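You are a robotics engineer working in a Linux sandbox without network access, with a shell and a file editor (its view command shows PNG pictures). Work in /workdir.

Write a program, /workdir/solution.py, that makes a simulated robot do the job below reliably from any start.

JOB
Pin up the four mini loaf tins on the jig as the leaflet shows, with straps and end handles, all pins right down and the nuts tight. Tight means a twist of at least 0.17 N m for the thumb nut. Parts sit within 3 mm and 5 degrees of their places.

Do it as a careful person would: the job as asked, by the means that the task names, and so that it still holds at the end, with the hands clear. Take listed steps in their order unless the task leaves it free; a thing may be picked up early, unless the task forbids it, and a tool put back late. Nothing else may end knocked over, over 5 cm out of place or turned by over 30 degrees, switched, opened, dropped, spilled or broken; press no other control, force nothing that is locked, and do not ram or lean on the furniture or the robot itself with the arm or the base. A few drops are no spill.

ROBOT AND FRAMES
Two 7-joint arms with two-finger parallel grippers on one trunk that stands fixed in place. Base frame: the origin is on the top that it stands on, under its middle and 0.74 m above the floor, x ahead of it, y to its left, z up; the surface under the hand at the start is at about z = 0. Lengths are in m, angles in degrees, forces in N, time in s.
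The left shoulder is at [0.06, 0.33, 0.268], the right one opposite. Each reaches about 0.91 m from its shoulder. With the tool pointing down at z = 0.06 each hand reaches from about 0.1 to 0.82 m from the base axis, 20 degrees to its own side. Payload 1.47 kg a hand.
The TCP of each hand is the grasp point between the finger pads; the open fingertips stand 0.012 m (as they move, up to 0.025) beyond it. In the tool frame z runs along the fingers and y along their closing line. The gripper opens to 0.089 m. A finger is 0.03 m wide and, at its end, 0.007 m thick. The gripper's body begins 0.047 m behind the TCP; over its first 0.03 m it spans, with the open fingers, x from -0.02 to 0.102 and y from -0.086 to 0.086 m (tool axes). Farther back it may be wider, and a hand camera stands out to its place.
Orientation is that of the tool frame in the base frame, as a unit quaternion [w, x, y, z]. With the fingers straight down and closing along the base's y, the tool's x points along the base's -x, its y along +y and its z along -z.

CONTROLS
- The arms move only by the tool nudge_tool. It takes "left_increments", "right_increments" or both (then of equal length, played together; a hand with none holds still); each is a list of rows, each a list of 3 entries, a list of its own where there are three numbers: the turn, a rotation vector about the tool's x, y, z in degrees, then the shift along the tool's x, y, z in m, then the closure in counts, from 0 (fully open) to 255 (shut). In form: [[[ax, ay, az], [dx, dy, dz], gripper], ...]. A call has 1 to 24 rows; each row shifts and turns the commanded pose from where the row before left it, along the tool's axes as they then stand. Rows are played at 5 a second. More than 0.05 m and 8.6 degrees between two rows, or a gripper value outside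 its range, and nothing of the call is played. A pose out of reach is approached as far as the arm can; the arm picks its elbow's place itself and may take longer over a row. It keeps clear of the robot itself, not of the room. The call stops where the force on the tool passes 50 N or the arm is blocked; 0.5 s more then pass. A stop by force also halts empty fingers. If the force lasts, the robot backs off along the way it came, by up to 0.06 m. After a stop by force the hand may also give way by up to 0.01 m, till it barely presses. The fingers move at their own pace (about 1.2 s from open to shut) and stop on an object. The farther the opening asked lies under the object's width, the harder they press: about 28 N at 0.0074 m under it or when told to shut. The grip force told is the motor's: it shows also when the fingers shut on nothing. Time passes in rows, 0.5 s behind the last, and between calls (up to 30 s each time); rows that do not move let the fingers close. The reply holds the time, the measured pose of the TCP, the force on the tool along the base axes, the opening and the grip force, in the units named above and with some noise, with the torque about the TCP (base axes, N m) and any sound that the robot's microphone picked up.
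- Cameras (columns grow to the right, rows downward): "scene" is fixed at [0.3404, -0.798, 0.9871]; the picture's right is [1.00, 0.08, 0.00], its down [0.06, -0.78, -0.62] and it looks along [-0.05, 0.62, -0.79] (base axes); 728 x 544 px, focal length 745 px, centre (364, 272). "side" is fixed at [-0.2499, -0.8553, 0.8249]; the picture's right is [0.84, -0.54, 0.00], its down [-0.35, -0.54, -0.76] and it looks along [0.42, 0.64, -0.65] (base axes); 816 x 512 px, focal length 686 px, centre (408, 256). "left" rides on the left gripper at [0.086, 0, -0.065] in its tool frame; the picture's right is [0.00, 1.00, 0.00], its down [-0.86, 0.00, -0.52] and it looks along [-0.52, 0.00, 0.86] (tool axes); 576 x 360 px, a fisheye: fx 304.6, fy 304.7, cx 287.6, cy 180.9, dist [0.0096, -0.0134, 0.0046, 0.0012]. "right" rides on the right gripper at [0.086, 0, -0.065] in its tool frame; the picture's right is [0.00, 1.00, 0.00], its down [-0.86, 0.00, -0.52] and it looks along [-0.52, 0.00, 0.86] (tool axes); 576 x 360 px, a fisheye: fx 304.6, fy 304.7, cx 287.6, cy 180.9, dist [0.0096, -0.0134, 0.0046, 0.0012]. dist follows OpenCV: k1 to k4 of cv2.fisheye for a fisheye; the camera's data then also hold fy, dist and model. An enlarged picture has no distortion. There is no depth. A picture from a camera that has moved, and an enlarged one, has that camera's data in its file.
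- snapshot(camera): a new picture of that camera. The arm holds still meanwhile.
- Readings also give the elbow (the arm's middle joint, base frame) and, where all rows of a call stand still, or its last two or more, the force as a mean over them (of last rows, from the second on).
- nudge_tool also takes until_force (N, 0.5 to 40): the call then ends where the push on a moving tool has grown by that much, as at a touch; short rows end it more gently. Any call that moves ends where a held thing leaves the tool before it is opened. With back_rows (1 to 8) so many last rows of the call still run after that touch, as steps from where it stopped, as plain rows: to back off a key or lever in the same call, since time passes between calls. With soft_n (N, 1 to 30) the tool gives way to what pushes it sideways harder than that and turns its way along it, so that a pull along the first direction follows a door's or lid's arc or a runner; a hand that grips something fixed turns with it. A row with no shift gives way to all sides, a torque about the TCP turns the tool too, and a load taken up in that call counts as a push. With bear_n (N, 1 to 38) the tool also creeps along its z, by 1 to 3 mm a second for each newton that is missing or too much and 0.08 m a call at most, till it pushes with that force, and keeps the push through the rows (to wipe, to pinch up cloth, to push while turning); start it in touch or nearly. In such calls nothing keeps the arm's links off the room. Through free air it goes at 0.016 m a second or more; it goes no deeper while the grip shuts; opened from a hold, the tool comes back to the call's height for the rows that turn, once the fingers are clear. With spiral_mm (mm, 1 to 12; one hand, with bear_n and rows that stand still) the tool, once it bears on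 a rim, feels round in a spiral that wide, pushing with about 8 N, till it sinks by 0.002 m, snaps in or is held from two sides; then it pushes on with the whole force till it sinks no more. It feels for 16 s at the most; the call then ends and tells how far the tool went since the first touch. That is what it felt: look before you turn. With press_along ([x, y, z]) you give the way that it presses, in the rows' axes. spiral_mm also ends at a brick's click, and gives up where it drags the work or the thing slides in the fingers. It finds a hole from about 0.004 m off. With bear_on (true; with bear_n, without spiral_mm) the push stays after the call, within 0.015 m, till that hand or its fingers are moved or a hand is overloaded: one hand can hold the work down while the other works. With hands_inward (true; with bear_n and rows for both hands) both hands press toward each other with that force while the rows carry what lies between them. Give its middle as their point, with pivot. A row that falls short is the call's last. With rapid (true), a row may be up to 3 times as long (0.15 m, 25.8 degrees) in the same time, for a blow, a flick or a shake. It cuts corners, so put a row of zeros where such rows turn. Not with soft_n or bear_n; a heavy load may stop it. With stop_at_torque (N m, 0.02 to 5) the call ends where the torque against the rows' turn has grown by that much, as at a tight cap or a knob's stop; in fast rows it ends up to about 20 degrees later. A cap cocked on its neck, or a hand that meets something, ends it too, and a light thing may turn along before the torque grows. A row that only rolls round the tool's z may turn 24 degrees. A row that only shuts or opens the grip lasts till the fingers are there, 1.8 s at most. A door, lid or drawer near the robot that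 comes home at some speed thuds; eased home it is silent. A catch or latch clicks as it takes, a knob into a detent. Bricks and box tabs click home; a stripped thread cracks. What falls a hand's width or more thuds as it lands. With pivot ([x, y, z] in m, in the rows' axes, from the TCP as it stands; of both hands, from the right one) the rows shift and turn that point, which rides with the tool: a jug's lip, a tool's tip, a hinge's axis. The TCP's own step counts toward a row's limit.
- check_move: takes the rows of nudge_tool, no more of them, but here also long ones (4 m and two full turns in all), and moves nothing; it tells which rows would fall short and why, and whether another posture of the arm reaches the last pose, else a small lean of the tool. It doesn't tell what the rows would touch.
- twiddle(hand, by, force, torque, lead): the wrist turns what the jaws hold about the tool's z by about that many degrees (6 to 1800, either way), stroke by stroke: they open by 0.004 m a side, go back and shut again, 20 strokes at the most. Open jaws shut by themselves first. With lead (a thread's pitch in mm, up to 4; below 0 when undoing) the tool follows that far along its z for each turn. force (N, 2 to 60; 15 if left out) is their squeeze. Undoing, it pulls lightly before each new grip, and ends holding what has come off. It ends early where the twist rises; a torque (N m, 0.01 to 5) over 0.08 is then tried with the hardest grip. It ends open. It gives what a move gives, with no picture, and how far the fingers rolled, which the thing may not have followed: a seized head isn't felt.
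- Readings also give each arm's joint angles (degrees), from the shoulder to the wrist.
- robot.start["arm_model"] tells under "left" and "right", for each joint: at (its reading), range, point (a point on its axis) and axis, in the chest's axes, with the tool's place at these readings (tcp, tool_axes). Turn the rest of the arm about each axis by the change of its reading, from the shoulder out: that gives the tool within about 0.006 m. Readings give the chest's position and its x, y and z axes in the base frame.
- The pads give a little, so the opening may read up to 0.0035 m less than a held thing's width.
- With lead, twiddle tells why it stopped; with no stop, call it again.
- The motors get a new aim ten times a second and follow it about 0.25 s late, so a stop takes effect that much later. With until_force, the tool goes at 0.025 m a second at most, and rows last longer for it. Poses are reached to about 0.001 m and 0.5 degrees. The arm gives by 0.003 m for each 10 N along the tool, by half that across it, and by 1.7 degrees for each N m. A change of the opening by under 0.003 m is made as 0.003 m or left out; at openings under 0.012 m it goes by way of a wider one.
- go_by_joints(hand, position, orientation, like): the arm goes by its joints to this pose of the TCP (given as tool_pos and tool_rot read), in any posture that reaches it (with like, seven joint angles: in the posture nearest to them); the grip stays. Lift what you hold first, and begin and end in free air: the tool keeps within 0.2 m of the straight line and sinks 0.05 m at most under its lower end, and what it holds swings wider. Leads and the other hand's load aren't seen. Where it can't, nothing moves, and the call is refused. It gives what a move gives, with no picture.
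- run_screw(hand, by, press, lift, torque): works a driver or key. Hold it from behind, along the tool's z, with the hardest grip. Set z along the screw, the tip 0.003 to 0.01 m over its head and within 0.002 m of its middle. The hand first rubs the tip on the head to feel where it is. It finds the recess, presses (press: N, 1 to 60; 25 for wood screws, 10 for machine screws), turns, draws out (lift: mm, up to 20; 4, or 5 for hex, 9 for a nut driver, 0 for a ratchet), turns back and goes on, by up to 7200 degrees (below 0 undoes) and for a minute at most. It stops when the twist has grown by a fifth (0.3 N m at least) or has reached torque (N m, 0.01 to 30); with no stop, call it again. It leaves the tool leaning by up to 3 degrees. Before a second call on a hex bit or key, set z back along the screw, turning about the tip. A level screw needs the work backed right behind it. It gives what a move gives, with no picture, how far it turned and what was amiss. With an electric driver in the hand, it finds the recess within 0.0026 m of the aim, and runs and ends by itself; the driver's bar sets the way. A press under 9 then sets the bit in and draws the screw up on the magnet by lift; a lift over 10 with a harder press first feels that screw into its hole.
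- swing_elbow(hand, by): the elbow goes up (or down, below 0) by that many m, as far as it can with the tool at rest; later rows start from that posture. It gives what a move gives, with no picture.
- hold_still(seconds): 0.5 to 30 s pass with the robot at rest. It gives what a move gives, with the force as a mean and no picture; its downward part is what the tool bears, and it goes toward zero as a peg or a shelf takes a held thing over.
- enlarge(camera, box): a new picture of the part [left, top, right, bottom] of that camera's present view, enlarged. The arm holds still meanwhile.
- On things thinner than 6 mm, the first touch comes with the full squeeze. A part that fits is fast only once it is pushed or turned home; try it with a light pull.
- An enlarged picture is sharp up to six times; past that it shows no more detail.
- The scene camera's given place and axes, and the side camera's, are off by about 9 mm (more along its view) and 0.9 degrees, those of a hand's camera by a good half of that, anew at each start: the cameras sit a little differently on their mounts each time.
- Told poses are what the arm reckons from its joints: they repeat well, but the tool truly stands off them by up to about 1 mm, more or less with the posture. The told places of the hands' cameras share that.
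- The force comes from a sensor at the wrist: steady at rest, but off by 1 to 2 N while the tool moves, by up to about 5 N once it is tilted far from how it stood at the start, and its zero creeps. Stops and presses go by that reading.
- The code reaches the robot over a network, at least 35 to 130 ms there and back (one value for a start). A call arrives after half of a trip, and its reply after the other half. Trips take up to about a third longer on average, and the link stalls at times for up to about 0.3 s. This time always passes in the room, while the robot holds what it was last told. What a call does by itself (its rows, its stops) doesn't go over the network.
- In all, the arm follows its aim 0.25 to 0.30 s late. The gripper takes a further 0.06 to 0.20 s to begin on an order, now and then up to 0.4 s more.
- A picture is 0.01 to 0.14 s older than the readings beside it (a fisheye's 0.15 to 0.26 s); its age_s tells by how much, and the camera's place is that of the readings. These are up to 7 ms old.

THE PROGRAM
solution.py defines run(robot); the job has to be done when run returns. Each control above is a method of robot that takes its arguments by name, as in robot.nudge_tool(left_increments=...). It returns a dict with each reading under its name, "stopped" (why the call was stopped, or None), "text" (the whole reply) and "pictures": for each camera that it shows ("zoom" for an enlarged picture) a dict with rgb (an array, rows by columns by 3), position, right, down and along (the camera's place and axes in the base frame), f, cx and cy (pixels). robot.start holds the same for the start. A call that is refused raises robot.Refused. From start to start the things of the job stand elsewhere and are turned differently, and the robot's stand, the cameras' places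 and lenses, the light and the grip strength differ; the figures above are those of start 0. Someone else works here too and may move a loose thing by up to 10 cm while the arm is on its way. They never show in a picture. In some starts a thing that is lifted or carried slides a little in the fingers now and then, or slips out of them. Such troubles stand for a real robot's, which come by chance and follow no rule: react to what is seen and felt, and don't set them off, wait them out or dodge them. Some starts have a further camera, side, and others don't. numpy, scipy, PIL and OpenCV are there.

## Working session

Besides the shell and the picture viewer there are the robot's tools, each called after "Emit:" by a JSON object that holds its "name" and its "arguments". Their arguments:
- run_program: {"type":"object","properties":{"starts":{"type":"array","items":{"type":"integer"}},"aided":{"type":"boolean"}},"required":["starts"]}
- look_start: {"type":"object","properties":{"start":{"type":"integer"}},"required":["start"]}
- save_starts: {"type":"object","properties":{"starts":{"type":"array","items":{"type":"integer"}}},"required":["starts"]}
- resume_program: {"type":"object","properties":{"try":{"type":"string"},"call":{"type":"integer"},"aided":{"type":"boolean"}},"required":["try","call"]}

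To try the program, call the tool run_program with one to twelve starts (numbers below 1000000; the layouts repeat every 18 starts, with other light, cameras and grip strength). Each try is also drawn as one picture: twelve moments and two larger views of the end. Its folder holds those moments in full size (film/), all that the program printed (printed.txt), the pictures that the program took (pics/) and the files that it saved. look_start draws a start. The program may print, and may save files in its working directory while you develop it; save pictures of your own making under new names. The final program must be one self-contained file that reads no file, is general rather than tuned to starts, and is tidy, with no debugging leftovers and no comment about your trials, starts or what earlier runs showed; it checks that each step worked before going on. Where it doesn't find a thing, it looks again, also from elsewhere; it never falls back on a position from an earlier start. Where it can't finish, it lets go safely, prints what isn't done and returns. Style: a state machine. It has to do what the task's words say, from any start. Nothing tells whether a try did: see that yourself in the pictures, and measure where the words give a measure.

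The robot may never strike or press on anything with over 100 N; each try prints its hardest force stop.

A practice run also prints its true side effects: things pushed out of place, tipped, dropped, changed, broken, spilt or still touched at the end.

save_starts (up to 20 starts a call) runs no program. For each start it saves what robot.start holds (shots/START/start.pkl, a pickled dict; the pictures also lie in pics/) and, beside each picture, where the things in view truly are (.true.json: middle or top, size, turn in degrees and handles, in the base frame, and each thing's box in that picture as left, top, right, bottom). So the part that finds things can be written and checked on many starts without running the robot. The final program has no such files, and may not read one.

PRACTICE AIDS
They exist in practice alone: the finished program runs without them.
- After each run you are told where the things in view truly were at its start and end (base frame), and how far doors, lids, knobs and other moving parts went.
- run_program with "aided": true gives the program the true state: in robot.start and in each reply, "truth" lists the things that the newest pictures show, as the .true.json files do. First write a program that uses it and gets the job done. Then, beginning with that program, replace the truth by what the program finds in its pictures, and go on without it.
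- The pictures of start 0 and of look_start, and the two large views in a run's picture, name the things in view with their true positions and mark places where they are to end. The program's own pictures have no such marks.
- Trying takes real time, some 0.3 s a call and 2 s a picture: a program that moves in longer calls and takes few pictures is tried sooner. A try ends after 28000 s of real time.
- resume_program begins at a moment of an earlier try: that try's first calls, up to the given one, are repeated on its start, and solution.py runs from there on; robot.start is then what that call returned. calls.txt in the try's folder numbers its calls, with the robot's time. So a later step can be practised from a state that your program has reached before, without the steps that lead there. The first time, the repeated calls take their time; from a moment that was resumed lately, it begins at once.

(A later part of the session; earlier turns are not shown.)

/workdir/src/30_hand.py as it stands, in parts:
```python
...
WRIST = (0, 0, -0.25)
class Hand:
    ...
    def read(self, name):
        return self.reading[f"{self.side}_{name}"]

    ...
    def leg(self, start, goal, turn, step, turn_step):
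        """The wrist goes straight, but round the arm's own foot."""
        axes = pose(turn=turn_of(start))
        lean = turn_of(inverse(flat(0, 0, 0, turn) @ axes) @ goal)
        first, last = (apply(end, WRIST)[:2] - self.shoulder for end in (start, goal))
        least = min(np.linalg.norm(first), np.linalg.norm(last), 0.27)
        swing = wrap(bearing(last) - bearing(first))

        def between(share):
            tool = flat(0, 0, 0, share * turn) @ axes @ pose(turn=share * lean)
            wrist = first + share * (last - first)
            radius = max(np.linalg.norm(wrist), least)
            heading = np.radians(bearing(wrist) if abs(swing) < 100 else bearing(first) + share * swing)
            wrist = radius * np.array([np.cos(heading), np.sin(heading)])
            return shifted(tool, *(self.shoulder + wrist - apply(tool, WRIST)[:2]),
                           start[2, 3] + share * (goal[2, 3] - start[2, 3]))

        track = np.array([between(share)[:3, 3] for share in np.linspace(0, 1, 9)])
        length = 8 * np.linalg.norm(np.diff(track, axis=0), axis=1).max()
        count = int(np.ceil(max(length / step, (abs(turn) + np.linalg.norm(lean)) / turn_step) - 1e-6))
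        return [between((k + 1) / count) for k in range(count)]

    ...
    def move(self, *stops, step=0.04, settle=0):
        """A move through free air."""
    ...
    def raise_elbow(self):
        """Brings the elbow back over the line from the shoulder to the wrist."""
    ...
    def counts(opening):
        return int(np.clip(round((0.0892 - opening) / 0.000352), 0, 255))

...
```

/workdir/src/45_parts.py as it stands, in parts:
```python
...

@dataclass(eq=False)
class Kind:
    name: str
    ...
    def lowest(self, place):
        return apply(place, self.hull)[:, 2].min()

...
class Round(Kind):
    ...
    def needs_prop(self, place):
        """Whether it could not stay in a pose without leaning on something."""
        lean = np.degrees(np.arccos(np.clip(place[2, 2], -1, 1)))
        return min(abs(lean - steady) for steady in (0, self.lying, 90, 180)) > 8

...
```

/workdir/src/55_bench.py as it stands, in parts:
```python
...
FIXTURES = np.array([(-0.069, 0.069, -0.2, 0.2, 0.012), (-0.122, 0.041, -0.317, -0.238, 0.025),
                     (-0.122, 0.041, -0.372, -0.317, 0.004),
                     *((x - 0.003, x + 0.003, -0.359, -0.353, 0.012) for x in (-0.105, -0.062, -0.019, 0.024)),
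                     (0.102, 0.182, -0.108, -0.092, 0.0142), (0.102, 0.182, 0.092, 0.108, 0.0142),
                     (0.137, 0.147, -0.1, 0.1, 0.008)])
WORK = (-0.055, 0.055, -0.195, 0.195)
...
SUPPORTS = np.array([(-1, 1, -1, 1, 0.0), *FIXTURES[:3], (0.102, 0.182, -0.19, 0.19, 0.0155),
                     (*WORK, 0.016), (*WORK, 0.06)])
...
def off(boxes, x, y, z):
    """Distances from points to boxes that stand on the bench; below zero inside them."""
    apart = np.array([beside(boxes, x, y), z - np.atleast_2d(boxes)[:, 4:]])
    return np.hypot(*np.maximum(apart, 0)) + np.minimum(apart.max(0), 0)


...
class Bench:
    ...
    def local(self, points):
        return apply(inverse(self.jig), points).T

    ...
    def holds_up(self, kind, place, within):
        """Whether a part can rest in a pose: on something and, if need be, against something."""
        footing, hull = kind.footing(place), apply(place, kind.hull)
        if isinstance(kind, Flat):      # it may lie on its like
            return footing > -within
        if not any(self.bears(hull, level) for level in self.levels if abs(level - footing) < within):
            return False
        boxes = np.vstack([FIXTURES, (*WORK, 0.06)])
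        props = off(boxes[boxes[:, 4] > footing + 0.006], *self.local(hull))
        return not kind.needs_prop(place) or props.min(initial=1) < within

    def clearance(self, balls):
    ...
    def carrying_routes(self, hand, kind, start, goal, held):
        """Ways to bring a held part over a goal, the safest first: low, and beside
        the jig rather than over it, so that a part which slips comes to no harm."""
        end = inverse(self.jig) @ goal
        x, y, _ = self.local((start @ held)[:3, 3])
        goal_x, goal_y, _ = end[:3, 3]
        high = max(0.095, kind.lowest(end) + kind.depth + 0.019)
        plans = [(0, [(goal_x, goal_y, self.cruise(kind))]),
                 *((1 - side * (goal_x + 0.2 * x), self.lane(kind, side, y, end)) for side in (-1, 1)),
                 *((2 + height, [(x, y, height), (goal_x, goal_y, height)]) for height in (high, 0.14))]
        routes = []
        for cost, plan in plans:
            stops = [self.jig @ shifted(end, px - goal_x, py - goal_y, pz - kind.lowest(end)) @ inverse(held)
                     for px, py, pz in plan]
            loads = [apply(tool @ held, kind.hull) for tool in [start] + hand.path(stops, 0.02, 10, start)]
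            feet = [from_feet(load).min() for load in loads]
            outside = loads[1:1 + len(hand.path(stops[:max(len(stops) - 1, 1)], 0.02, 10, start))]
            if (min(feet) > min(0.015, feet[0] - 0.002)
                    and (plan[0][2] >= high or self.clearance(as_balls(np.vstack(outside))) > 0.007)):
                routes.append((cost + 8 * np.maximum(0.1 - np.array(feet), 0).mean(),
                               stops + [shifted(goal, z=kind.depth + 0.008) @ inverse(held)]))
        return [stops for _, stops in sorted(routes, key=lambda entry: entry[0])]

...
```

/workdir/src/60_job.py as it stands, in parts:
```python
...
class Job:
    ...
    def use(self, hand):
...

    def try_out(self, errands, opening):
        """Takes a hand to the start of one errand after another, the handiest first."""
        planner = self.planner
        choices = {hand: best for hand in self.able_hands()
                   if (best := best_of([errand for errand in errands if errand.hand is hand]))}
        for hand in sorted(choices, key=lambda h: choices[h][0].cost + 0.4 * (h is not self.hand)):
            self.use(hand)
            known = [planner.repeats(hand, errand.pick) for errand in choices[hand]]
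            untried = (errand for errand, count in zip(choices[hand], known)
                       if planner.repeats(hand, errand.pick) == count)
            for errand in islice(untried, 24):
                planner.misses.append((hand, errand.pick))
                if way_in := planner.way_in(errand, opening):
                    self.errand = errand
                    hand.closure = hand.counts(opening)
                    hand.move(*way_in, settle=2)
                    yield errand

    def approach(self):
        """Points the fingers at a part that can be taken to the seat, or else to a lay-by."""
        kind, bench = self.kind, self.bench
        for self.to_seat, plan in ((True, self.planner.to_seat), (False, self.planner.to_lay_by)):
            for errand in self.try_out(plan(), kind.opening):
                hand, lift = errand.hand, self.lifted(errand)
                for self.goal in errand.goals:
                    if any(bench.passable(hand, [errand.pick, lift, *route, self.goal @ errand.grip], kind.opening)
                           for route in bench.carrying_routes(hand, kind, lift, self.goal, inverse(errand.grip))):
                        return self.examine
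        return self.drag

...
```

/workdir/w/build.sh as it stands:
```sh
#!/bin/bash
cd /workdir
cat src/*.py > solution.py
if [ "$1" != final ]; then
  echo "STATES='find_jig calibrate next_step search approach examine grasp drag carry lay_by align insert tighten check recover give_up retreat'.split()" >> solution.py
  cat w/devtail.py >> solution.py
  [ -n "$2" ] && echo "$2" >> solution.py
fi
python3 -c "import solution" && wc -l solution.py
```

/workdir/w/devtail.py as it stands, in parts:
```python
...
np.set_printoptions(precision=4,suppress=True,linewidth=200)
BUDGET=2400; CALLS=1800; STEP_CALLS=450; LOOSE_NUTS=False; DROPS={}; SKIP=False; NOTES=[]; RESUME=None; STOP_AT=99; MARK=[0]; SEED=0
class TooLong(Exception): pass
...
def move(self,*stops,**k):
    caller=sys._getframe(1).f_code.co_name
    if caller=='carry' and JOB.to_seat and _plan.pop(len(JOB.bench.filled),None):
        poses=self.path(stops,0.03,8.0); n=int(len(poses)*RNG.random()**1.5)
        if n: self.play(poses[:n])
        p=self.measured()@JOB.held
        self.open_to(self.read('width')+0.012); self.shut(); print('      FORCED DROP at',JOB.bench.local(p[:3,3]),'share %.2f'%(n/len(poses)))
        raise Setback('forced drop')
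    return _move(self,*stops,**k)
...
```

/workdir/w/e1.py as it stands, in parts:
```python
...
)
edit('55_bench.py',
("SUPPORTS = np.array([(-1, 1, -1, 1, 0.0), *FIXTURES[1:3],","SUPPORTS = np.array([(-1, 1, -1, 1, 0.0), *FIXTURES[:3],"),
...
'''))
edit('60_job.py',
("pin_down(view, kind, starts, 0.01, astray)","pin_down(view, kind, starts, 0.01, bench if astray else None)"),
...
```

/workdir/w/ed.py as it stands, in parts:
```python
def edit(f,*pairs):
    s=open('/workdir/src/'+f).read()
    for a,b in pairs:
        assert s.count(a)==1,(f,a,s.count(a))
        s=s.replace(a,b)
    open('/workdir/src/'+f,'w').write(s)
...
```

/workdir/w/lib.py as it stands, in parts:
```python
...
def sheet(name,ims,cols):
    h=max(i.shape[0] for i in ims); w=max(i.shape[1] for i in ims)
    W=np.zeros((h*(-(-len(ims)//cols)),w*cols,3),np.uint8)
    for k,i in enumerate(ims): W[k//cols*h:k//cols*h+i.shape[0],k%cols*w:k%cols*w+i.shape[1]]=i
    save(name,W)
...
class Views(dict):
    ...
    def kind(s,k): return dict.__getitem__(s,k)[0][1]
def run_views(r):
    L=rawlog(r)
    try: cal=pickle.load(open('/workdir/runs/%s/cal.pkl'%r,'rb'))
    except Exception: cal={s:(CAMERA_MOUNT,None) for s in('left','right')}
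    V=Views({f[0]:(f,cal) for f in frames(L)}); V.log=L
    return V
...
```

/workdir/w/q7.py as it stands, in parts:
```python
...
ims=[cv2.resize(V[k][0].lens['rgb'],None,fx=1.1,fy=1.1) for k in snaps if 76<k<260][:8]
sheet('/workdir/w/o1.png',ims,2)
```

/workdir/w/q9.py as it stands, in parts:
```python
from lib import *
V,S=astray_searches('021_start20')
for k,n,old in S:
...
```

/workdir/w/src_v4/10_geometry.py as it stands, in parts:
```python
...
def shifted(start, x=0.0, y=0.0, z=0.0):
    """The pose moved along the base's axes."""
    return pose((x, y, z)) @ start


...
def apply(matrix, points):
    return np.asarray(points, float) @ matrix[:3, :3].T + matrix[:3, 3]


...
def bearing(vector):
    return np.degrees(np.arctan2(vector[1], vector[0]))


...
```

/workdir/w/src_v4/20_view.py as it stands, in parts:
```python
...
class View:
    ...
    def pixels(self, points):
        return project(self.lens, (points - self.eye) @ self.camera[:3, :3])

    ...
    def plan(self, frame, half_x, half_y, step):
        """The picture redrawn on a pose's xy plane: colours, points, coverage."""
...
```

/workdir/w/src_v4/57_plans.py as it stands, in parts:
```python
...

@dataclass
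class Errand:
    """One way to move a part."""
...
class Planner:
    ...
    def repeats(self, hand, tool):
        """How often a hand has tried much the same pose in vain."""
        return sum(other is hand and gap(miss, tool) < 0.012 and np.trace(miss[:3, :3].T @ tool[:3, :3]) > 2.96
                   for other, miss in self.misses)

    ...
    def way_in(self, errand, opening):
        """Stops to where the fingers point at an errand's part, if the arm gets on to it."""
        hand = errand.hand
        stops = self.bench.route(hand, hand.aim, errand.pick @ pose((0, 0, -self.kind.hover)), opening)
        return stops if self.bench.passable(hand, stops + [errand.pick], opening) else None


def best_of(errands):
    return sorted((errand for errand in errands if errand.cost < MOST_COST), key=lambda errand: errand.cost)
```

```bash
cd /workdir/w; python3 - <<'E'
from ed import *
edit('55_bench.py',("""        boxes = np.vstack([FIXTURES, (*WORK, 0.06)])
        props = off(boxes[boxes[:, 4] > footing + 0.006], *self.local(hull))
        return not kind.needs_prop(place) or props.min(initial=1) < within
""","""        fixture, work = (off(boxes[boxes[:, 4] > footing + 0.006], *self.local(hull)).min(initial=1)
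                         for boxes in (FIXTURES, SUPPORTS[-1:]))
        return fixture > -within and (min(fixture, work) < within or not kind.needs_prop(place))
"""),
("""                     for px, py, pz in plan]
""","""                     for px, py, pz in plan]
            if plan[0][2] >= high:
                stops[0] = shifted(start, z=plan[0][2] - kind.lowest(start @ held))
"""))
edit('30_hand.py',('''        """The wrist goes straight, but round the arm's own foot."""
''','''        """Near the bench the TCP goes straight, higher up the wrist; both go round the arm's own foot."""
        pivot = WRIST if min(start[2, 3], goal[2, 3]) > 0.155 else (0, 0, 0)
'''),
("""        first, last = (apply(end, WRIST)[:2] - self.shoulder for end in (start, goal))
        least = min(np.linalg.norm(first), np.linalg.norm(last), 0.27)
""","""        first, last = (apply(end, pivot)[:2] - self.shoulder for end in (start, goal))
        least = min(np.linalg.norm(first), np.linalg.norm(last), 0.27 if pivot is WRIST else 0.15)
"""),
("""            wrist = first + share * (last - first)
            radius = max(np.linalg.norm(wrist), least)
            heading = np.radians(bearing(wrist) if abs(swing) < 100 else bearing(first) + share * swing)
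            wrist = radius * np.array([np.cos(heading), np.sin(heading)])
            return shifted(tool, *(self.shoulder + wrist - apply(tool, WRIST)[:2]),
""","""            point = first + share * (last - first)
            radius = max(np.linalg.norm(point), least)
            heading = np.radians(bearing(point) if abs(swing) < 140 else bearing(first) + share * swing)
            point = radius * np.array([np.cos(heading), np.sin(heading)])
            return shifted(tool, *(self.shoulder + point - apply(tool, pivot)[:2]),
"""))
between('60_job.py','    def try_out(','    def approach(','''    def try_out(self, errands, opening):
        """Takes a hand to the start of one errand after another, the handiest first."""
        planner = self.planner
        waiting = {errand: planner.repeats(errand.hand, errand.pick) for errand in best_of(errands)}
        most = len(planner.misses) + 40
        while waiting and len(planner.misses) < most:
            errand = min(waiting, key=lambda other: other.cost + 0.7 * (other.hand is not self.hand))
            hand = errand.hand
            if waiting.pop(errand) == planner.repeats(hand, errand.pick):
                self.use(hand)
                planner.misses.append((hand, errand.pick))
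                if way_in := planner.way_in(errand, opening):
                    self.errand = errand
                    hand.closure = hand.counts(opening)
                    hand.move(*way_in, settle=2)
                    yield errand

''')
edit('57_plans.py',("@dataclass\nclass Errand","@dataclass(eq=False)\nclass Errand"))
E
grep -n "abs(swing) <" ../src/30_hand.py; sed -n '/def use/,/def able_hands/p' ../src/60_job.py
```

```text
76:            heading = np.radians(bearing(point) if abs(swing) < 140 else bearing(first) + share * swing)
    def use(self, hand):
        if hand is not self.hand:
            self.hand = self.hands[1 - self.hands.index(hand)]
            self.park(self.hand)
            self.hand = hand
        if hand.jig is not None:
            self.bench.jig = hand.jig
        hand.raise_elbow()

    def able_hands(self):
```

```bash
cd /workdir/w; python3 - <<'E'
from ed import *
edit('30_hand.py',("if abs(swing) < 140 else","if abs(swing) < (100 if pivot is WRIST else 160) else"))
edit('60_job.py',("""        most = len(planner.misses) + 40
""","""        most = len(planner.misses) + 40
        self.hand.raise_elbow()
"""),("""                self.use(hand)
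                planner.misses.append""","""                if hand is not self.hand:
                    self.use(hand)
                planner.misses.append"""))
E
cat > q12.py <<'E'
from lib import *
V=run_views('021_start20'); c=np.array([0.205,0.165,0.03]); ims=[]
for k in V:
    if 80<k<260 and V.kind(k)=='enlarge':
        v=V[k][0]; h,w=v.channels.shape[:2]; o=np.abs((v.pixels(c)-(w/2,h/2))/(w,h)).max()
        if o<0.15: print(k,v.eye,w,h); ims.append(cv2.putText(cv2.resize(v.lens['rgb'],(480,int(480*h/w))),str(k),(5,20),0,.6,(255,255,0)))
sheet('/workdir/w/o1.png',ims[:9],3)
E
python3 q12.py
```

```text
82 [0.259  0.2142 0.3469] 576 576
91 [0.259  0.2143 0.3469] 576 576
151 [0.3436 0.0519 0.3268] 576 576
166 [0.3436 0.0519 0.3268] 576 576
173 [0.2872 0.2347 0.3169] 576 576
186 [0.2872 0.2347 0.3169] 576 576
215 [0.4837 0.0994 0.3469] 576 576
221 [0.4837 0.0994 0.3469] 576 576
225 [0.4837 0.0994 0.3469] 576 576
227 [0.4837 0.0994 0.3469] 576 576
```

View /workdir/w/o1.png

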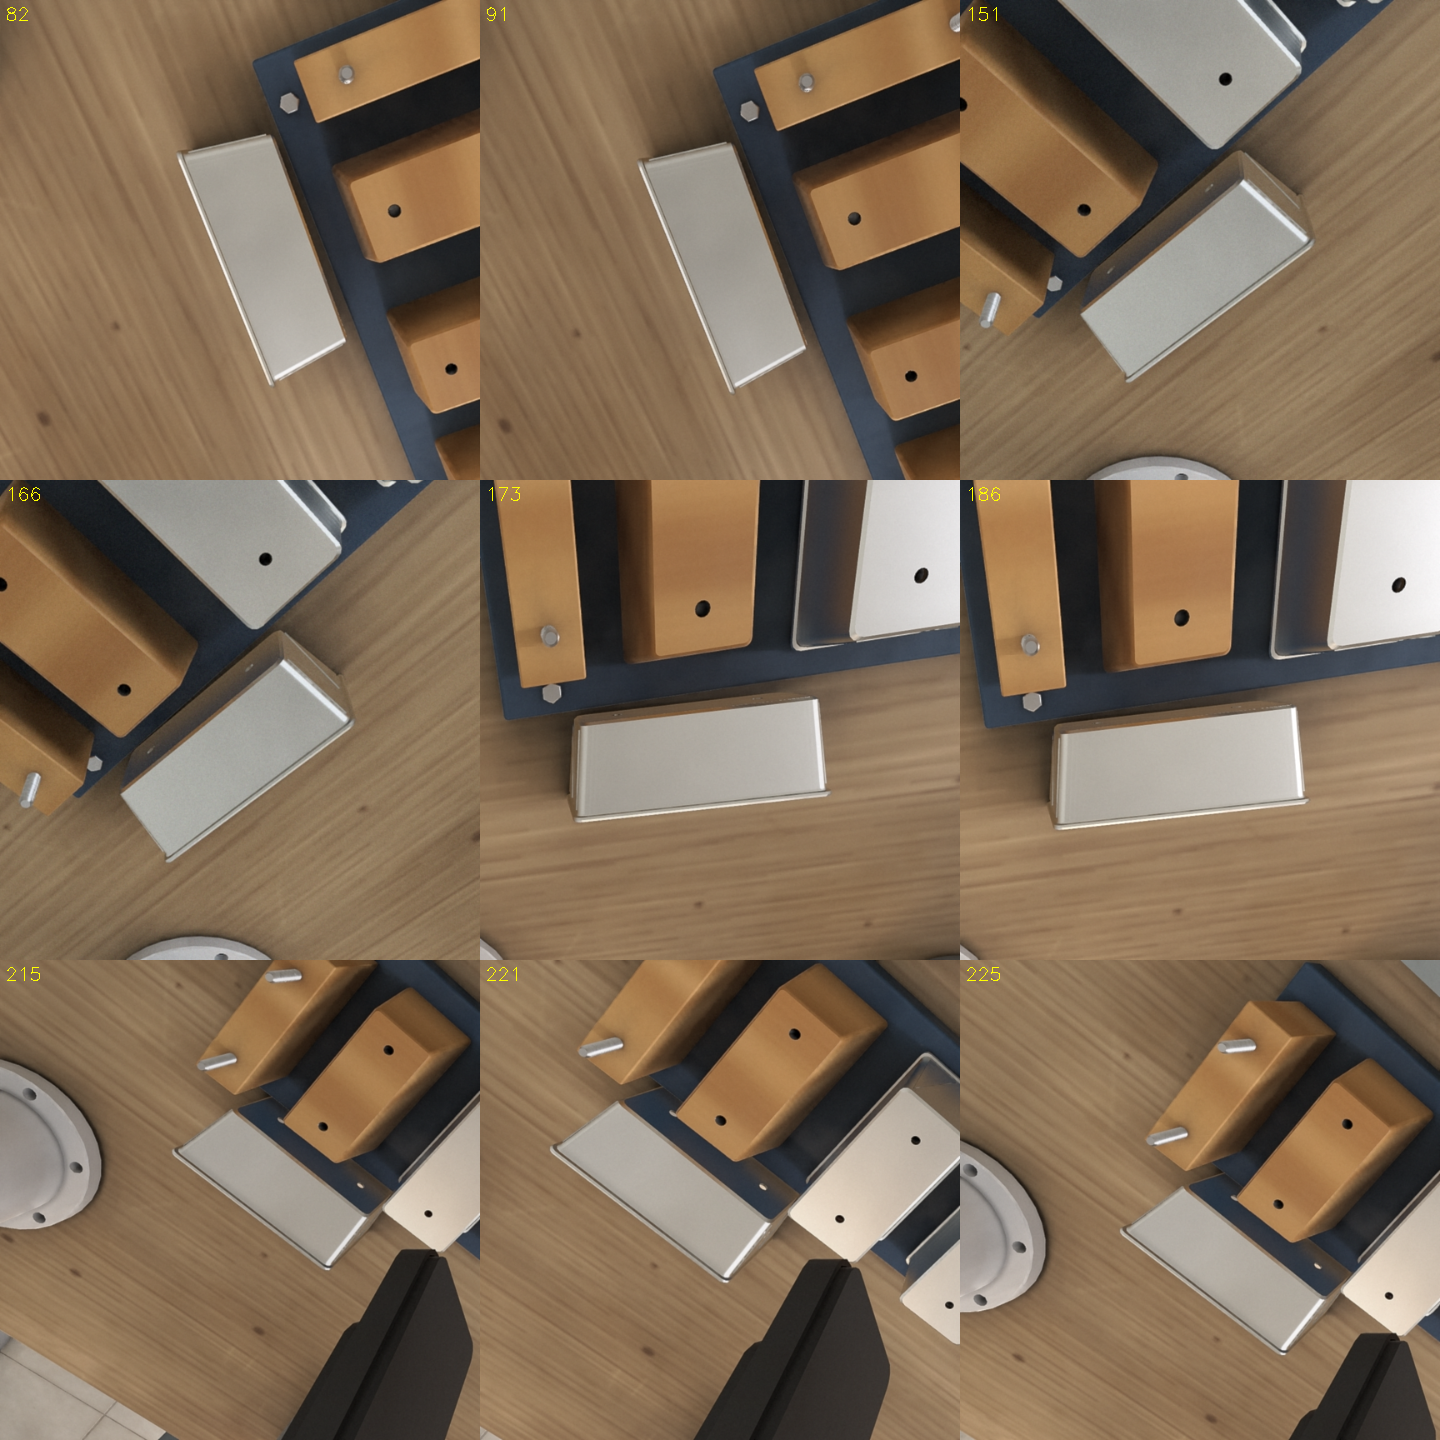

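```bash
cd /workdir/w; cat > q13.py <<'E'
from lib import *
V=run_views('021_start20')
obs={'rimA':{82:(178,153),173:(95,340),215:(173,192),151:(168,381)},'rimB':{82:(272,384),173:(349,313),215:(328,310),151:(353,243)},
'clA':{82:(270,135),173:(101,250),215:(233,151),151:(122,315)},'clB':{82:(345,341),173:(337,219),215:(368,252),151:(284,179)}}
for n,o in obs.items():
    r=least_squares(lambda p:np.concatenate([V[k][0].pixels(p)-np.array(px)*1.2 for k,px in o.items()]),[0.2,0.16,0.05]); print(n,r.x*1000,np.abs(r.fun).max())
E
python3 q13.py
```

```text
rimA [189.3907 222.5371  53.6652] 1.2481401625954618
rimB [186.3193 110.022   54.1252] 1.4283640221693759
clA [226.89   215.551   42.0642] 3.362761793828099
clB [224.7095 114.2048  40.6533] 4.954761162254954
```

```bash
cd /workdir; python3 - <<'E'
p='w/devtail.py'; s=open(p).read()
s=s.replace("""    if caller=='carry' and JOB.to_seat""","""    if caller=='carry': print('      route',[tuple(np.round([*JOB.bench.local((t@JOB.held)[:3,3])[:2],JOB.kind.lowest(t@JOB.held)],3).tolist()) for t in stops])
    if caller=='carry' and JOB.to_seat""")
s=s.replace("BUDGET=2400;","BUDGET=1900;").replace("STEP_CALLS=450;","STEP_CALLS=300;")
open(p,'w').write(s)
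E
w/build.sh dev "DROPS={'pin':2,'thumb nut':1,'tin':1}; SKIP=True; LOOSE_NUTS=True"
```

```text
2078 solution.py
```

Emit:
{"name": "run_program", "arguments": {"starts": [23,25]}}

```text
start 23: the program ran to its end; ended at 978 s after 659 calls; force stops 0; side effects: none; picture: runs/022_start23/film.png
truly, at the start (base frame, m): mini loaf tin middle [0.185, 0.274, 0.021], turned 122.0 degrees; mini loaf tin middle [0.248, 0.408, 0.021], turned -111.0 degrees; mini loaf tin middle [0.337, 0.303, 0.021], turned -86.0 degrees; mini loaf tin middle [0.458, 0.476, 0.021], turned 62.0 degrees; flat strap middle [0.418, 0.05, 0.015], turned -90.0 degrees; flat strap middle [0.466, 0.05, 0.015], turned -90.0 degrees; tack pin middle [0.195, -0.205, 0.025], turned -90.0 degrees; tack pin middle [0.195, -0.25, 0.025], turned -90.0 degrees; tack pin middle [0.238, -0.205, 0.025], turned -90.0 degrees; tack pin middle [0.238, -0.25, 0.025], turned -90.0 degrees; tack pin middle [0.281, -0.205, 0.025], turned -90.0 degrees; tack pin middle [0.281, -0.25, 0.025], turned -90.0 degrees; tack pin middle [0.324, -0.205, 0.025], turned -90.0 degrees; tack pin middle [0.324, -0.25, 0.025], turned -90.0 degrees; end handle middle [0.478, -0.179, 0.009], turned -82.0 degrees; end handle middle [0.454, -0.315, 0.009], turned -106.0 degrees
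truly, at the end (base frame, m): mini loaf tin middle [0.301, 0.167, 0.039], turned 90.0 degrees; mini loaf tin middle [0.301, 0.089, 0.039], turned -90.0 degrees; mini loaf tin middle [0.3, -0.067, 0.039], turned -90.0 degrees; mini loaf tin middle [0.3, 0.011, 0.039], turned 90.0 degrees; flat strap middle [0.268, 0.049, 0.061], turned -90.0 degrees; flat strap middle [0.332, 0.05, 0.061], turned -90.0 degrees; tack pin middle [0.268, 0.011, 0.063], turned -90.0 degrees; tack pin middle [0.268, 0.166, 0.063], turned -45.0 degrees; tack pin middle [0.332, 0.167, 0.063], turned -78.0 degrees; tack pin middle [0.332, 0.089, 0.063], turned -45.0 degrees; tack pin middle [0.268, -0.067, 0.063], turned -90.0 degrees; tack pin middle [0.268, 0.089, 0.063], turned -90.0 degrees; tack pin middle [0.332, -0.067, 0.063], turned -90.0 degrees; tack pin middle [0.332, 0.011, 0.063], turned -90.0 degrees; end handle middle [0.301, -0.129, 0.071], turned -90.0 degrees; end handle middle [0.301, 0.229, 0.071], turned 90.0 degrees
  95.5 #60 recover !!!!!!!! forced drop
 195.3 #122 recover !!!!!!!! the tin was no longer where it had been seen
 407.9 #266 recover !!!!!!!! forced drop
 606.7 #406 recover !!!!!!!! the pin had to be gripped afresh
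 632.9 #425 recover !!!!!!!! forced drop
 667.1 #457 recover !!!!!!!! the pin had to be gripped afresh
 924.3 #621 recover !!!!!!!! forced drop
END t 978.4

start 25: the program ran to its end; ended at 1266 s after 1062 calls; force stops 0; side effects: none; picture: runs/022_start25/film.png
truly, at the start (base frame, m): mini loaf tin middle [0.132, 0.665, 0.021], turned 164.0 degrees; mini loaf tin middle [0.165, 0.842, 0.021], turned 109.0 degrees; mini loaf tin middle [0.348, 0.735, 0.021], turned -68.0 degrees; mini loaf tin middle [0.399, 0.869, 0.021], turned 99.0 degrees; flat strap middle [0.418, 0.45, 0.015], turned -90.0 degrees; flat strap middle [0.466, 0.45, 0.015], turned -90.0 degrees; tack pin middle [0.195, 0.195, 0.025], turned -90.0 degrees; tack pin middle [0.195, 0.15, 0.025], turned -90.0 degrees; tack pin middle [0.238, 0.195, 0.025], turned -90.0 degrees; tack pin middle [0.238, 0.15, 0.025], turned -90.0 degrees; tack pin middle [0.281, 0.195, 0.025], turned -90.0 degrees; tack pin middle [0.281, 0.15, 0.025], turned -90.0 degrees; tack pin middle [0.324, 0.195, 0.025], turned -90.0 degrees; tack pin middle [0.324, 0.15, 0.025], turned -90.0 degrees; end handle middle [0.43, 0.164, 0.009], turned -95.0 degrees; end handle middle [0.47, 0.073, 0.009], turned -68.0 degrees
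truly, at the end (base frame, m): mini loaf tin middle [0.3, 0.333, 0.039], turned 90.0 degrees; mini loaf tin middle [0.3, 0.489, 0.039], turned 90.0 degrees; mini loaf tin middle [0.301, 0.411, 0.039], turned -90.0 degrees; mini loaf tin middle [0.3, 0.567, 0.039], turned 90.0 degrees; flat strap middle [0.268, 0.45, 0.061], turned -90.0 degrees; flat strap middle [0.332, 0.45, 0.061], turned -90.0 degrees; tack pin middle [0.268, 0.411, 0.063], turned -44.0 degrees; tack pin middle [0.332, 0.489, 0.063], turned 1.0 degrees; tack pin middle [0.268, 0.333, 0.063], turned -45.0 degrees; tack pin middle [0.268, 0.489, 0.063], turned 1.0 degrees; tack pin middle [0.332, 0.333, 0.063], turned -51.0 degrees; tack pin middle [0.332, 0.567, 0.063], turned -103.0 degrees; tack pin middle [0.268, 0.567, 0.063], turned -146.0 degrees; tack pin middle [0.332, 0.411, 0.063], turned -45.0 degrees; end handle middle [0.299, 0.629, 0.071], turned 90.0 degrees; end handle middle [0.301, 0.271, 0.071], turned -90.0 degrees
 883.2 #758 recover !!!!!!!! the pin lay where it could not be gripped
 895.2 #772 recover !!!!!!!! the pin lay otherwise than it had seemed
 910.6 #786 recover !!!!!!!! the pin was no longer where it had been seen
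 936.7 #810 recover !!!!!!!! the pin lay where it could not be gripped
 962.4 #835 recover !!!!!!!! the pin lay where it could not be gripped
1059.2 #911 recover !!!!!!!! the end handle lay where it could not be gripped
1148.5 #977 recover !!!!!!!! forced drop
END t 1266.0
```

```bash
cd /workdir; ls; ls runs | tail -8; wc -l src/*.py; cat w/build.sh; cat w/brief.sh
```

```text
pics
runs
shots
solution.py
src
start0
w
020_start1
020_start11
021_start1
021_start20
021_start21
021_start22
022_start23
022_start25
   84 src/10_geometry.py
  196 src/20_view.py
   53 src/25_arm.py
  216 src/30_hand.py
   83 src/40_jig.py
  236 src/45_parts.py
  231 src/50_seeing.py
  223 src/55_bench.py
  154 src/57_plans.py
  457 src/60_job.py
 1933 total
#!/bin/bash
cd /workdir
cat src/*.py > solution.py
if [ "$1" != final ]; then
  echo "STATES='find_jig calibrate next_step search approach examine grasp drag carry lay_by align insert tighten check recover give_up retreat'.split()" >> solution.py
  cat w/devtail.py >> solution.py
  [ -n "$2" ] && echo "$2" >> solution.py
fi
python3 -c "import solution" && wc -l solution.py
#!/bin/bash
# brief.sh run from_call to_call
awk -v a=$2 -v b=${3:-99999} '{ if (match($0,/#[0-9]+/)) c=substr($0,RSTART+1,RLENGTH-1)+0; if (c>=a && c<=b) print }' /workdir/runs/$1/out.txt | grep -v "until_force': [346]} .*touch $\|sight_socket\| search $\| approach $" | cut -c1-${W:-190} | sed 's/the left arm did not get there (stopped in//; s/the right arm did not get there (stopped in//; s/; the commanded pose is now the measured one)//' | awk '/no way/{n++; next} {if(n) print "      ("n" no way)"; n=0; print}'
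```

```bash
cd /workdir; cat src/10_geometry.py src/20_view.py src/25_arm.py
```

```text
from collections import Counter
from dataclasses import dataclass
from functools import partial
from itertools import islice, product

import cv2
import numpy as np
from scipy.optimize import least_squares
from scipy.spatial.transform import Rotation

# ---------------------------------------------------------------------------
# Geometry.  A pose is a 4x4 matrix; lengths are in metres, angles in degrees.
# ---------------------------------------------------------------------------


def wrap(angle, period=360.0):
    return (angle + period / 2) % period - period / 2


def pose(position=(0, 0, 0), turn=(0, 0, 0)):
    """A pose from a position and a rotation vector, or a stack of them."""
    result = np.tile(np.eye(4), (*np.shape(position)[:-1], 1, 1))
    result[..., :3, :3] = Rotation.from_rotvec(turn, degrees=True).as_matrix()
    result[..., :3, 3] = position
    return result


def flat(x, y, z=0.0, yaw=0.0):
    return pose((x, y, z), (0, 0, yaw))


def shifted(start, x=0.0, y=0.0, z=0.0):
    """The pose moved along the base's axes."""
    return pose((x, y, z)) @ start


def at_height(start, z):
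    return shifted(start, z=z - start[2, 3])


def inverse(matrix):
    return np.linalg.inv(matrix)


def apply(matrix, points):
    return np.asarray(points, float) @ matrix[:3, :3].T + matrix[:3, 3]


def turn_of(matrix):
    return Rotation.from_matrix(matrix[:3, :3]).as_rotvec(degrees=True)


def bearing(vector):
    return np.degrees(np.arctan2(vector[1], vector[0]))


def yaw_of(matrix):
    """Heading of a pose's x axis, read off its (nearly level) y axis."""
    return bearing(matrix[:3, 1]) - 90 * np.sign(matrix[2, 2])


def lean_of(matrix):
    """Angle between a pose's z axis and the vertical line."""
    return np.degrees(np.arccos(min(1.0, abs(matrix[2, 2]))))


def gap(a, b):
    """Level distance between two poses."""
    return np.linalg.norm(a[:2, 3] - b[:2, 3])


def fingers_down(position, facing, tilt=0.0):
    """A tool pose with the camera towards `facing`, raised by `tilt`."""
    return flat(*position, facing) @ pose(turn=(0, -tilt, 0)) @ pose(turn=(180, 0, 0))


def fingertip_reach(opening):
    """How far the fingertips stand beyond the TCP."""
    return np.interp(opening, [0, 0.015, 0.03, 0.045, 0.06, 0.075, 0.089],
                     [0.0245, 0.0254, 0.0252, 0.0238, 0.0212, 0.0175, 0.0125])


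class Setback(Exception):
    """A step did not work; the state machine decides how to go on."""


# ---------------------------------------------------------------------------
# Pictures and outline fitting
# ---------------------------------------------------------------------------

CAMERA_MOUNT = (pose((0.086, 0, -0.0648), (0, -31.13, 0)) @ pose(turn=(0, 0, 90)))


def colour_channels(rgb):
    """Log brightness, log red/green and log green/blue."""
    r, g, b = np.moveaxis(np.log(rgb.astype(np.float32) + 14), -1, 0)
    return np.stack([(r + g + b) / 3, r - g, g - b], -1)


def edge_field(channels, blur, floor):
    """Edge directions as doubled-angle vectors whose length saturates at 1."""
    smooth = cv2.GaussianBlur(channels * np.float32([1, 1.5, 1.5]), (0, 0), blur)
    dx = cv2.Sobel(smooth, cv2.CV_32F, 1, 0) / 8
    dy = cv2.Sobel(smooth, cv2.CV_32F, 0, 1) / 8
    xx, yy, xy = (dx * dx).sum(-1), (dy * dy).sum(-1), (dx * dy).sum(-1)
    return np.stack([xx - yy, 2 * xy], -1) / (xx + yy + floor ** 2)[..., None]


def lookup(image, pixels):
    """Bilinear samples of an image at pixels of any leading shape."""
    flat_pixels = pixels.reshape(-1, 2).astype(np.float32)
    count = len(flat_pixels)
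    rows = np.zeros((-(-count // 2048) * 2048, 2), np.float32)
    rows[:count] = flat_pixels
    values = cv2.remap(image, rows.reshape(-1, 2048, 2), None, cv2.INTER_LINEAR,
                       borderMode=cv2.BORDER_REPLICATE)
    return values.reshape(len(rows), -1)[:count].reshape(*pixels.shape[:-1], -1)


def project(lens, points):
    """Pixels of points that are given in the camera's own frame."""
    x, y, z = np.moveaxis(points, -1, 0)
    if lens.get("model") == "fisheye":
        radius = np.maximum(np.hypot(x, y), 1e-9)
        angle = np.arctan2(radius, z)
        scale = angle * np.polyval([*lens["dist"][::-1], 1], np.minimum(angle, 1.3) ** 2) / radius
    else:
        scale = 1 / np.maximum(z, 1e-4)
    return np.stack([lens["f"] * x * scale + lens["cx"],
                     lens.get("fy", lens["f"]) * y * scale + lens["cy"]], -1)


class View:
    """A hand camera's picture with the tool's pose and opening at that moment."""

    def __init__(self, picture, tool, mount, opening):
        self.lens = picture
        self.tool = tool
        self.opening = opening
        self.camera = tool @ mount
        self.channels = colour_channels(picture["rgb"])
        self._fields = {}

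    @property
    def eye(self):
        return self.camera[:3, 3]

    def pixels(self, points):
        return project(self.lens, (points - self.eye) @ self.camera[:3, :3])

    def shows(self, pixels, margin=2):
        rows, columns = self.channels.shape[:2]
        return ((pixels >= margin) & (pixels <= [columns - 1 - margin, rows - 1 - margin])).all(-1)

    def pixel_size(self, point):
        return np.linalg.norm(point - self.eye) / self.lens["f"]

    def colours(self, points):
        return lookup(self.channels, self.pixels(points))

    def field(self, blur):
        if blur not in self._fields:
            self._fields[blur] = edge_field(self.channels, blur, 0.022 / blur)
        return self._fields[blur]

    def plan(self, frame, half_x, half_y, step):
        """The picture redrawn on a pose's xy plane: colours, points, coverage."""
        x, y = np.meshgrid(np.arange(-half_x, half_x + step / 2, step),
                           np.arange(-half_y, half_y + step / 2, step))
        points = apply(frame, np.stack([x, y, np.zeros_like(x)], -1))
        pixels = self.pixels(points)
        return lookup(self.channels, pixels), points, self.shows(pixels)


def circle(x, y, z, radius, count=24, weight=1.0, start=0.0, sweep=360.0):
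    """Outline samples: rows of point (3), tangent (3) and weight."""
    a = np.radians(start + sweep * (np.arange(count) + 0.5) / count)
    one = np.ones(count)
    return np.stack([x + radius * np.cos(a), y + radius * np.sin(a), z * one,
                     -np.sin(a), np.cos(a), 0 * one, weight * one], -1)


def line(first, last, count=12, weight=0.3):
    first, last = np.array(first, float), np.array(last, float)
    points = first + np.linspace(0, 1, count)[:, None] * (last - first)
    tangent = (last - first) / np.linalg.norm(last - first)
    return np.hstack([points, np.tile([*tangent, weight], (count, 1))])


def trace(view, outline, places):
    """Pixels and unit normals of an outline at one pose or a stack of them."""
    axes = np.swapaxes(places[..., :3, :3], -1, -2)
    points = outline[:, :3] @ axes + places[..., None, :3, 3]
    pixels = view.pixels(points)
    along = view.pixels(points + 1e-4 * outline[:, 3:6] @ axes) - pixels
    along /= np.linalg.norm(along, axis=-1, keepdims=True) + 1e-12
    return pixels, along[..., ::-1] * [1, -1]


def support(view, outline, places, blur=1.2):
    """How well the picture's edges follow an outline, from about 0 to 1."""
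    pixels, normals = trace(view, outline, places)
    nx, ny = normals[..., 0], normals[..., 1]
    field = lookup(view.field(blur), pixels)
    agreement = field[..., 0] * (nx * nx - ny * ny) + field[..., 1] * 2 * nx * ny
    seen = view.shows(pixels)
    return (np.maximum(agreement, -0.3) * seen).sum(-1) / np.maximum(seen.sum(-1), 0.5 * len(outline))


def nearest_edges(view, pixels, normals, reach):
    """Offsets along the normals to the best edge within reach, and its strength."""
    steps = np.arange(-np.ceil(reach) - 2, np.ceil(reach) + 2.1, 0.5)
    across = pixels[:, None] + steps[:, None] * normals[:, None]
    along = normals[:, None, ::-1] * [1, -1]
    profile = sum(lookup(view.channels, across + k * along) for k in (-1, 0, 1)) / 3
    slope = np.linalg.norm((profile[:, 4:] - profile[:, :-4]) * [1, 1.5, 1.5], axis=-1)
    steps = steps[2:-2]
    peaks = (slope[:, 1:-1] >= slope[:, :-2]) & (slope[:, 1:-1] >= slope[:, 2:])
    strength = slope[:, 1:-1] ** 2 / (slope[:, 1:-1] ** 2 + 0.1 ** 2)
    merit = peaks * strength * np.exp(-0.5 * (steps[1:-1] / reach) ** 2)
    best = merit.argmax(1)
    rows = np.arange(len(pixels))
    before, top, after = (slope[rows, best + k] for k in range(3))
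    fine = np.clip(0.5 * (before - after) / (before - 2 * top + after - 1e-9), -0.5, 0.5)
    return steps[best + 1] + 0.5 * fine, merit[rows, best] * view.shows(pixels)


def fit(view, outline, place, spread, reach, prior=None):
    """Refines a pose until the outline lies on the picture's edges.

    spread: how far the pose may be from `prior` (three lengths, three angles,
    in its own axes).  reach: how far from the outline edges are sought.
    """
    prior = place if prior is None else prior
    spread = np.maximum(spread, 1e-7)
    relative = inverse(prior) @ place
    state = np.r_[relative[:3, 3], turn_of(relative)] / spread

    def placed(values):
        return prior @ pose(values[:3] * spread[:3], values[3:] * spread[3:])

    reach = max(reach / view.pixel_size(apply(place, outline[:, :3].mean(0))), 1.5)
    for _ in range(7):
        pixels, normals = trace(view, outline, placed(state))
        offsets, strength = nearest_edges(view, pixels, normals, reach)
        slopes = np.stack([((view.pixels(apply(placed(state + 1e-3 * unit), outline[:, :3])) - pixels)
                            * normals).sum(-1) / 1e-3 for unit in np.eye(6)], -1)
        change = np.zeros(6)
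        for _ in range(4):
            misfit = (offsets - slopes @ change) / (0.4 * reach)
            weights = outline[:, 6] * strength / (1 + misfit ** 2)
            change = np.linalg.solve(slopes.T * weights @ slopes + np.eye(6),
                                     slopes.T * weights @ offsets - state)
        state = state + change
        reach = max(0.65 * reach, 1.5)
    return placed(state)


def shifts(reach, step):
    """A square grid of level shifts, as poses."""
    steps = np.arange(-reach, reach + step / 2, step)
    return pose(list(product(steps, steps, [0])))


def locate(view, outline, place, reach, turn=0.0):
    """Finds an outline near an expected pose in its plane: (pose, support)."""
    size = view.pixel_size(apply(place, outline[:, :3].mean(0)))
    step = max(size, reach / 20)
    tries = place @ shifts(reach, step)
    best = tries[support(view, outline, tries, 1.2 if step < 1.6 * size else 2.4).argmax()]
    found = fit(view, outline, best, (0.003, 0.003, 0, 0, 0, turn), max(1.5 * step, 0.0005))
    return found, support(view, outline, found)


def peaks(response, least, window):
    """Rows and columns of a map's local maxima, the strongest first."""
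    tops = (response >= cv2.dilate(response, np.ones((window, window)))) & (response > least)
    rows, columns = np.nonzero(tops)
    order = np.argsort(-response[rows, columns])
    return list(zip(rows[order], columns[order]))


# ---------------------------------------------------------------------------
# Where an arm's links go
# ---------------------------------------------------------------------------


class Arm:
    def __init__(self, start, side):
        model = start["arm_model"][side]
        chest = np.array(start["chest position"])
        self.zero = np.array(model["at"])
        self.limits = np.array(model["range"])
        self.points = np.array(model["point"]) + chest
        self.axes = np.array(model["axis"])
        self.tool = pose(model["tcp"] + chest)
        self.tool[:3, :3] = np.transpose(model["tool_axes"])

    def forward(self, angles):
        """A point on each joint's axis, the axes, and the tool's pose."""
        turns = Rotation.from_rotvec(self.axes * (angles - self.zero)[:, None], degrees=True)
        chain, points, axes = np.eye(4), [], []
        for turn, point, axis in zip(turns.as_matrix(), self.points, self.axes):
            points.append(apply(chain, point))
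            axes.append(chain[:3, :3] @ axis)
            link = np.eye(4)
            link[:3, :3], link[:3, 3] = turn, point - turn @ point
            chain = chain @ link
        return np.array(points), np.array(axes), chain @ self.tool

    def follow(self, angles, tools):
        """The postures along tool poses; the arm moves its joints as little as it can."""
        angles, postures = np.array(angles), []
        for goal in tools:
            for _ in range(2):
                points, axes, tool = self.forward(angles)
                slopes = np.vstack([np.cross(axes, tool[:3, 3] - points).T, axes.T])
                error = np.r_[goal[:3, 3] - tool[:3, 3], np.radians(turn_of(goal @ inverse(tool)))]
                angles = angles + np.degrees(
                    slopes.T @ np.linalg.solve(slopes @ slopes.T + 1e-4 * np.eye(6), error))
            postures.append(angles)
        return np.array(postures)

    def balls(self, angles):
        """Balls (x, y, z, radius) round the forearm, which bulges outward.
        A tightly folded arm may swing its elbow aside, which needs more room."""
        points, axes, _ = self.forward(angles)
        elbow, wrist, out = points[3], points[5], axes[3] * np.sign(points[0, 1])
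        backward = -angles[1] * np.sign(np.cos(np.radians(angles[2])))
        swing = np.clip(max(0.005 * (angles[3] - 162), 0.02 * (backward - 58)), 0, 0.15)
        return np.array([(*elbow + 0.095 * out, 0.048 + swing), (*elbow - 0.02 * out, 0.06 + swing),
                         (*wrist + 0.27 * axes[4] * np.sign(axes[4] @ (elbow - wrist)) + 0.08 * out, 0.048),
                         (*wrist + 0.065 * axes[5] * np.sign(points[0, 1]), 0.042), (*wrist, 0.075)])
```

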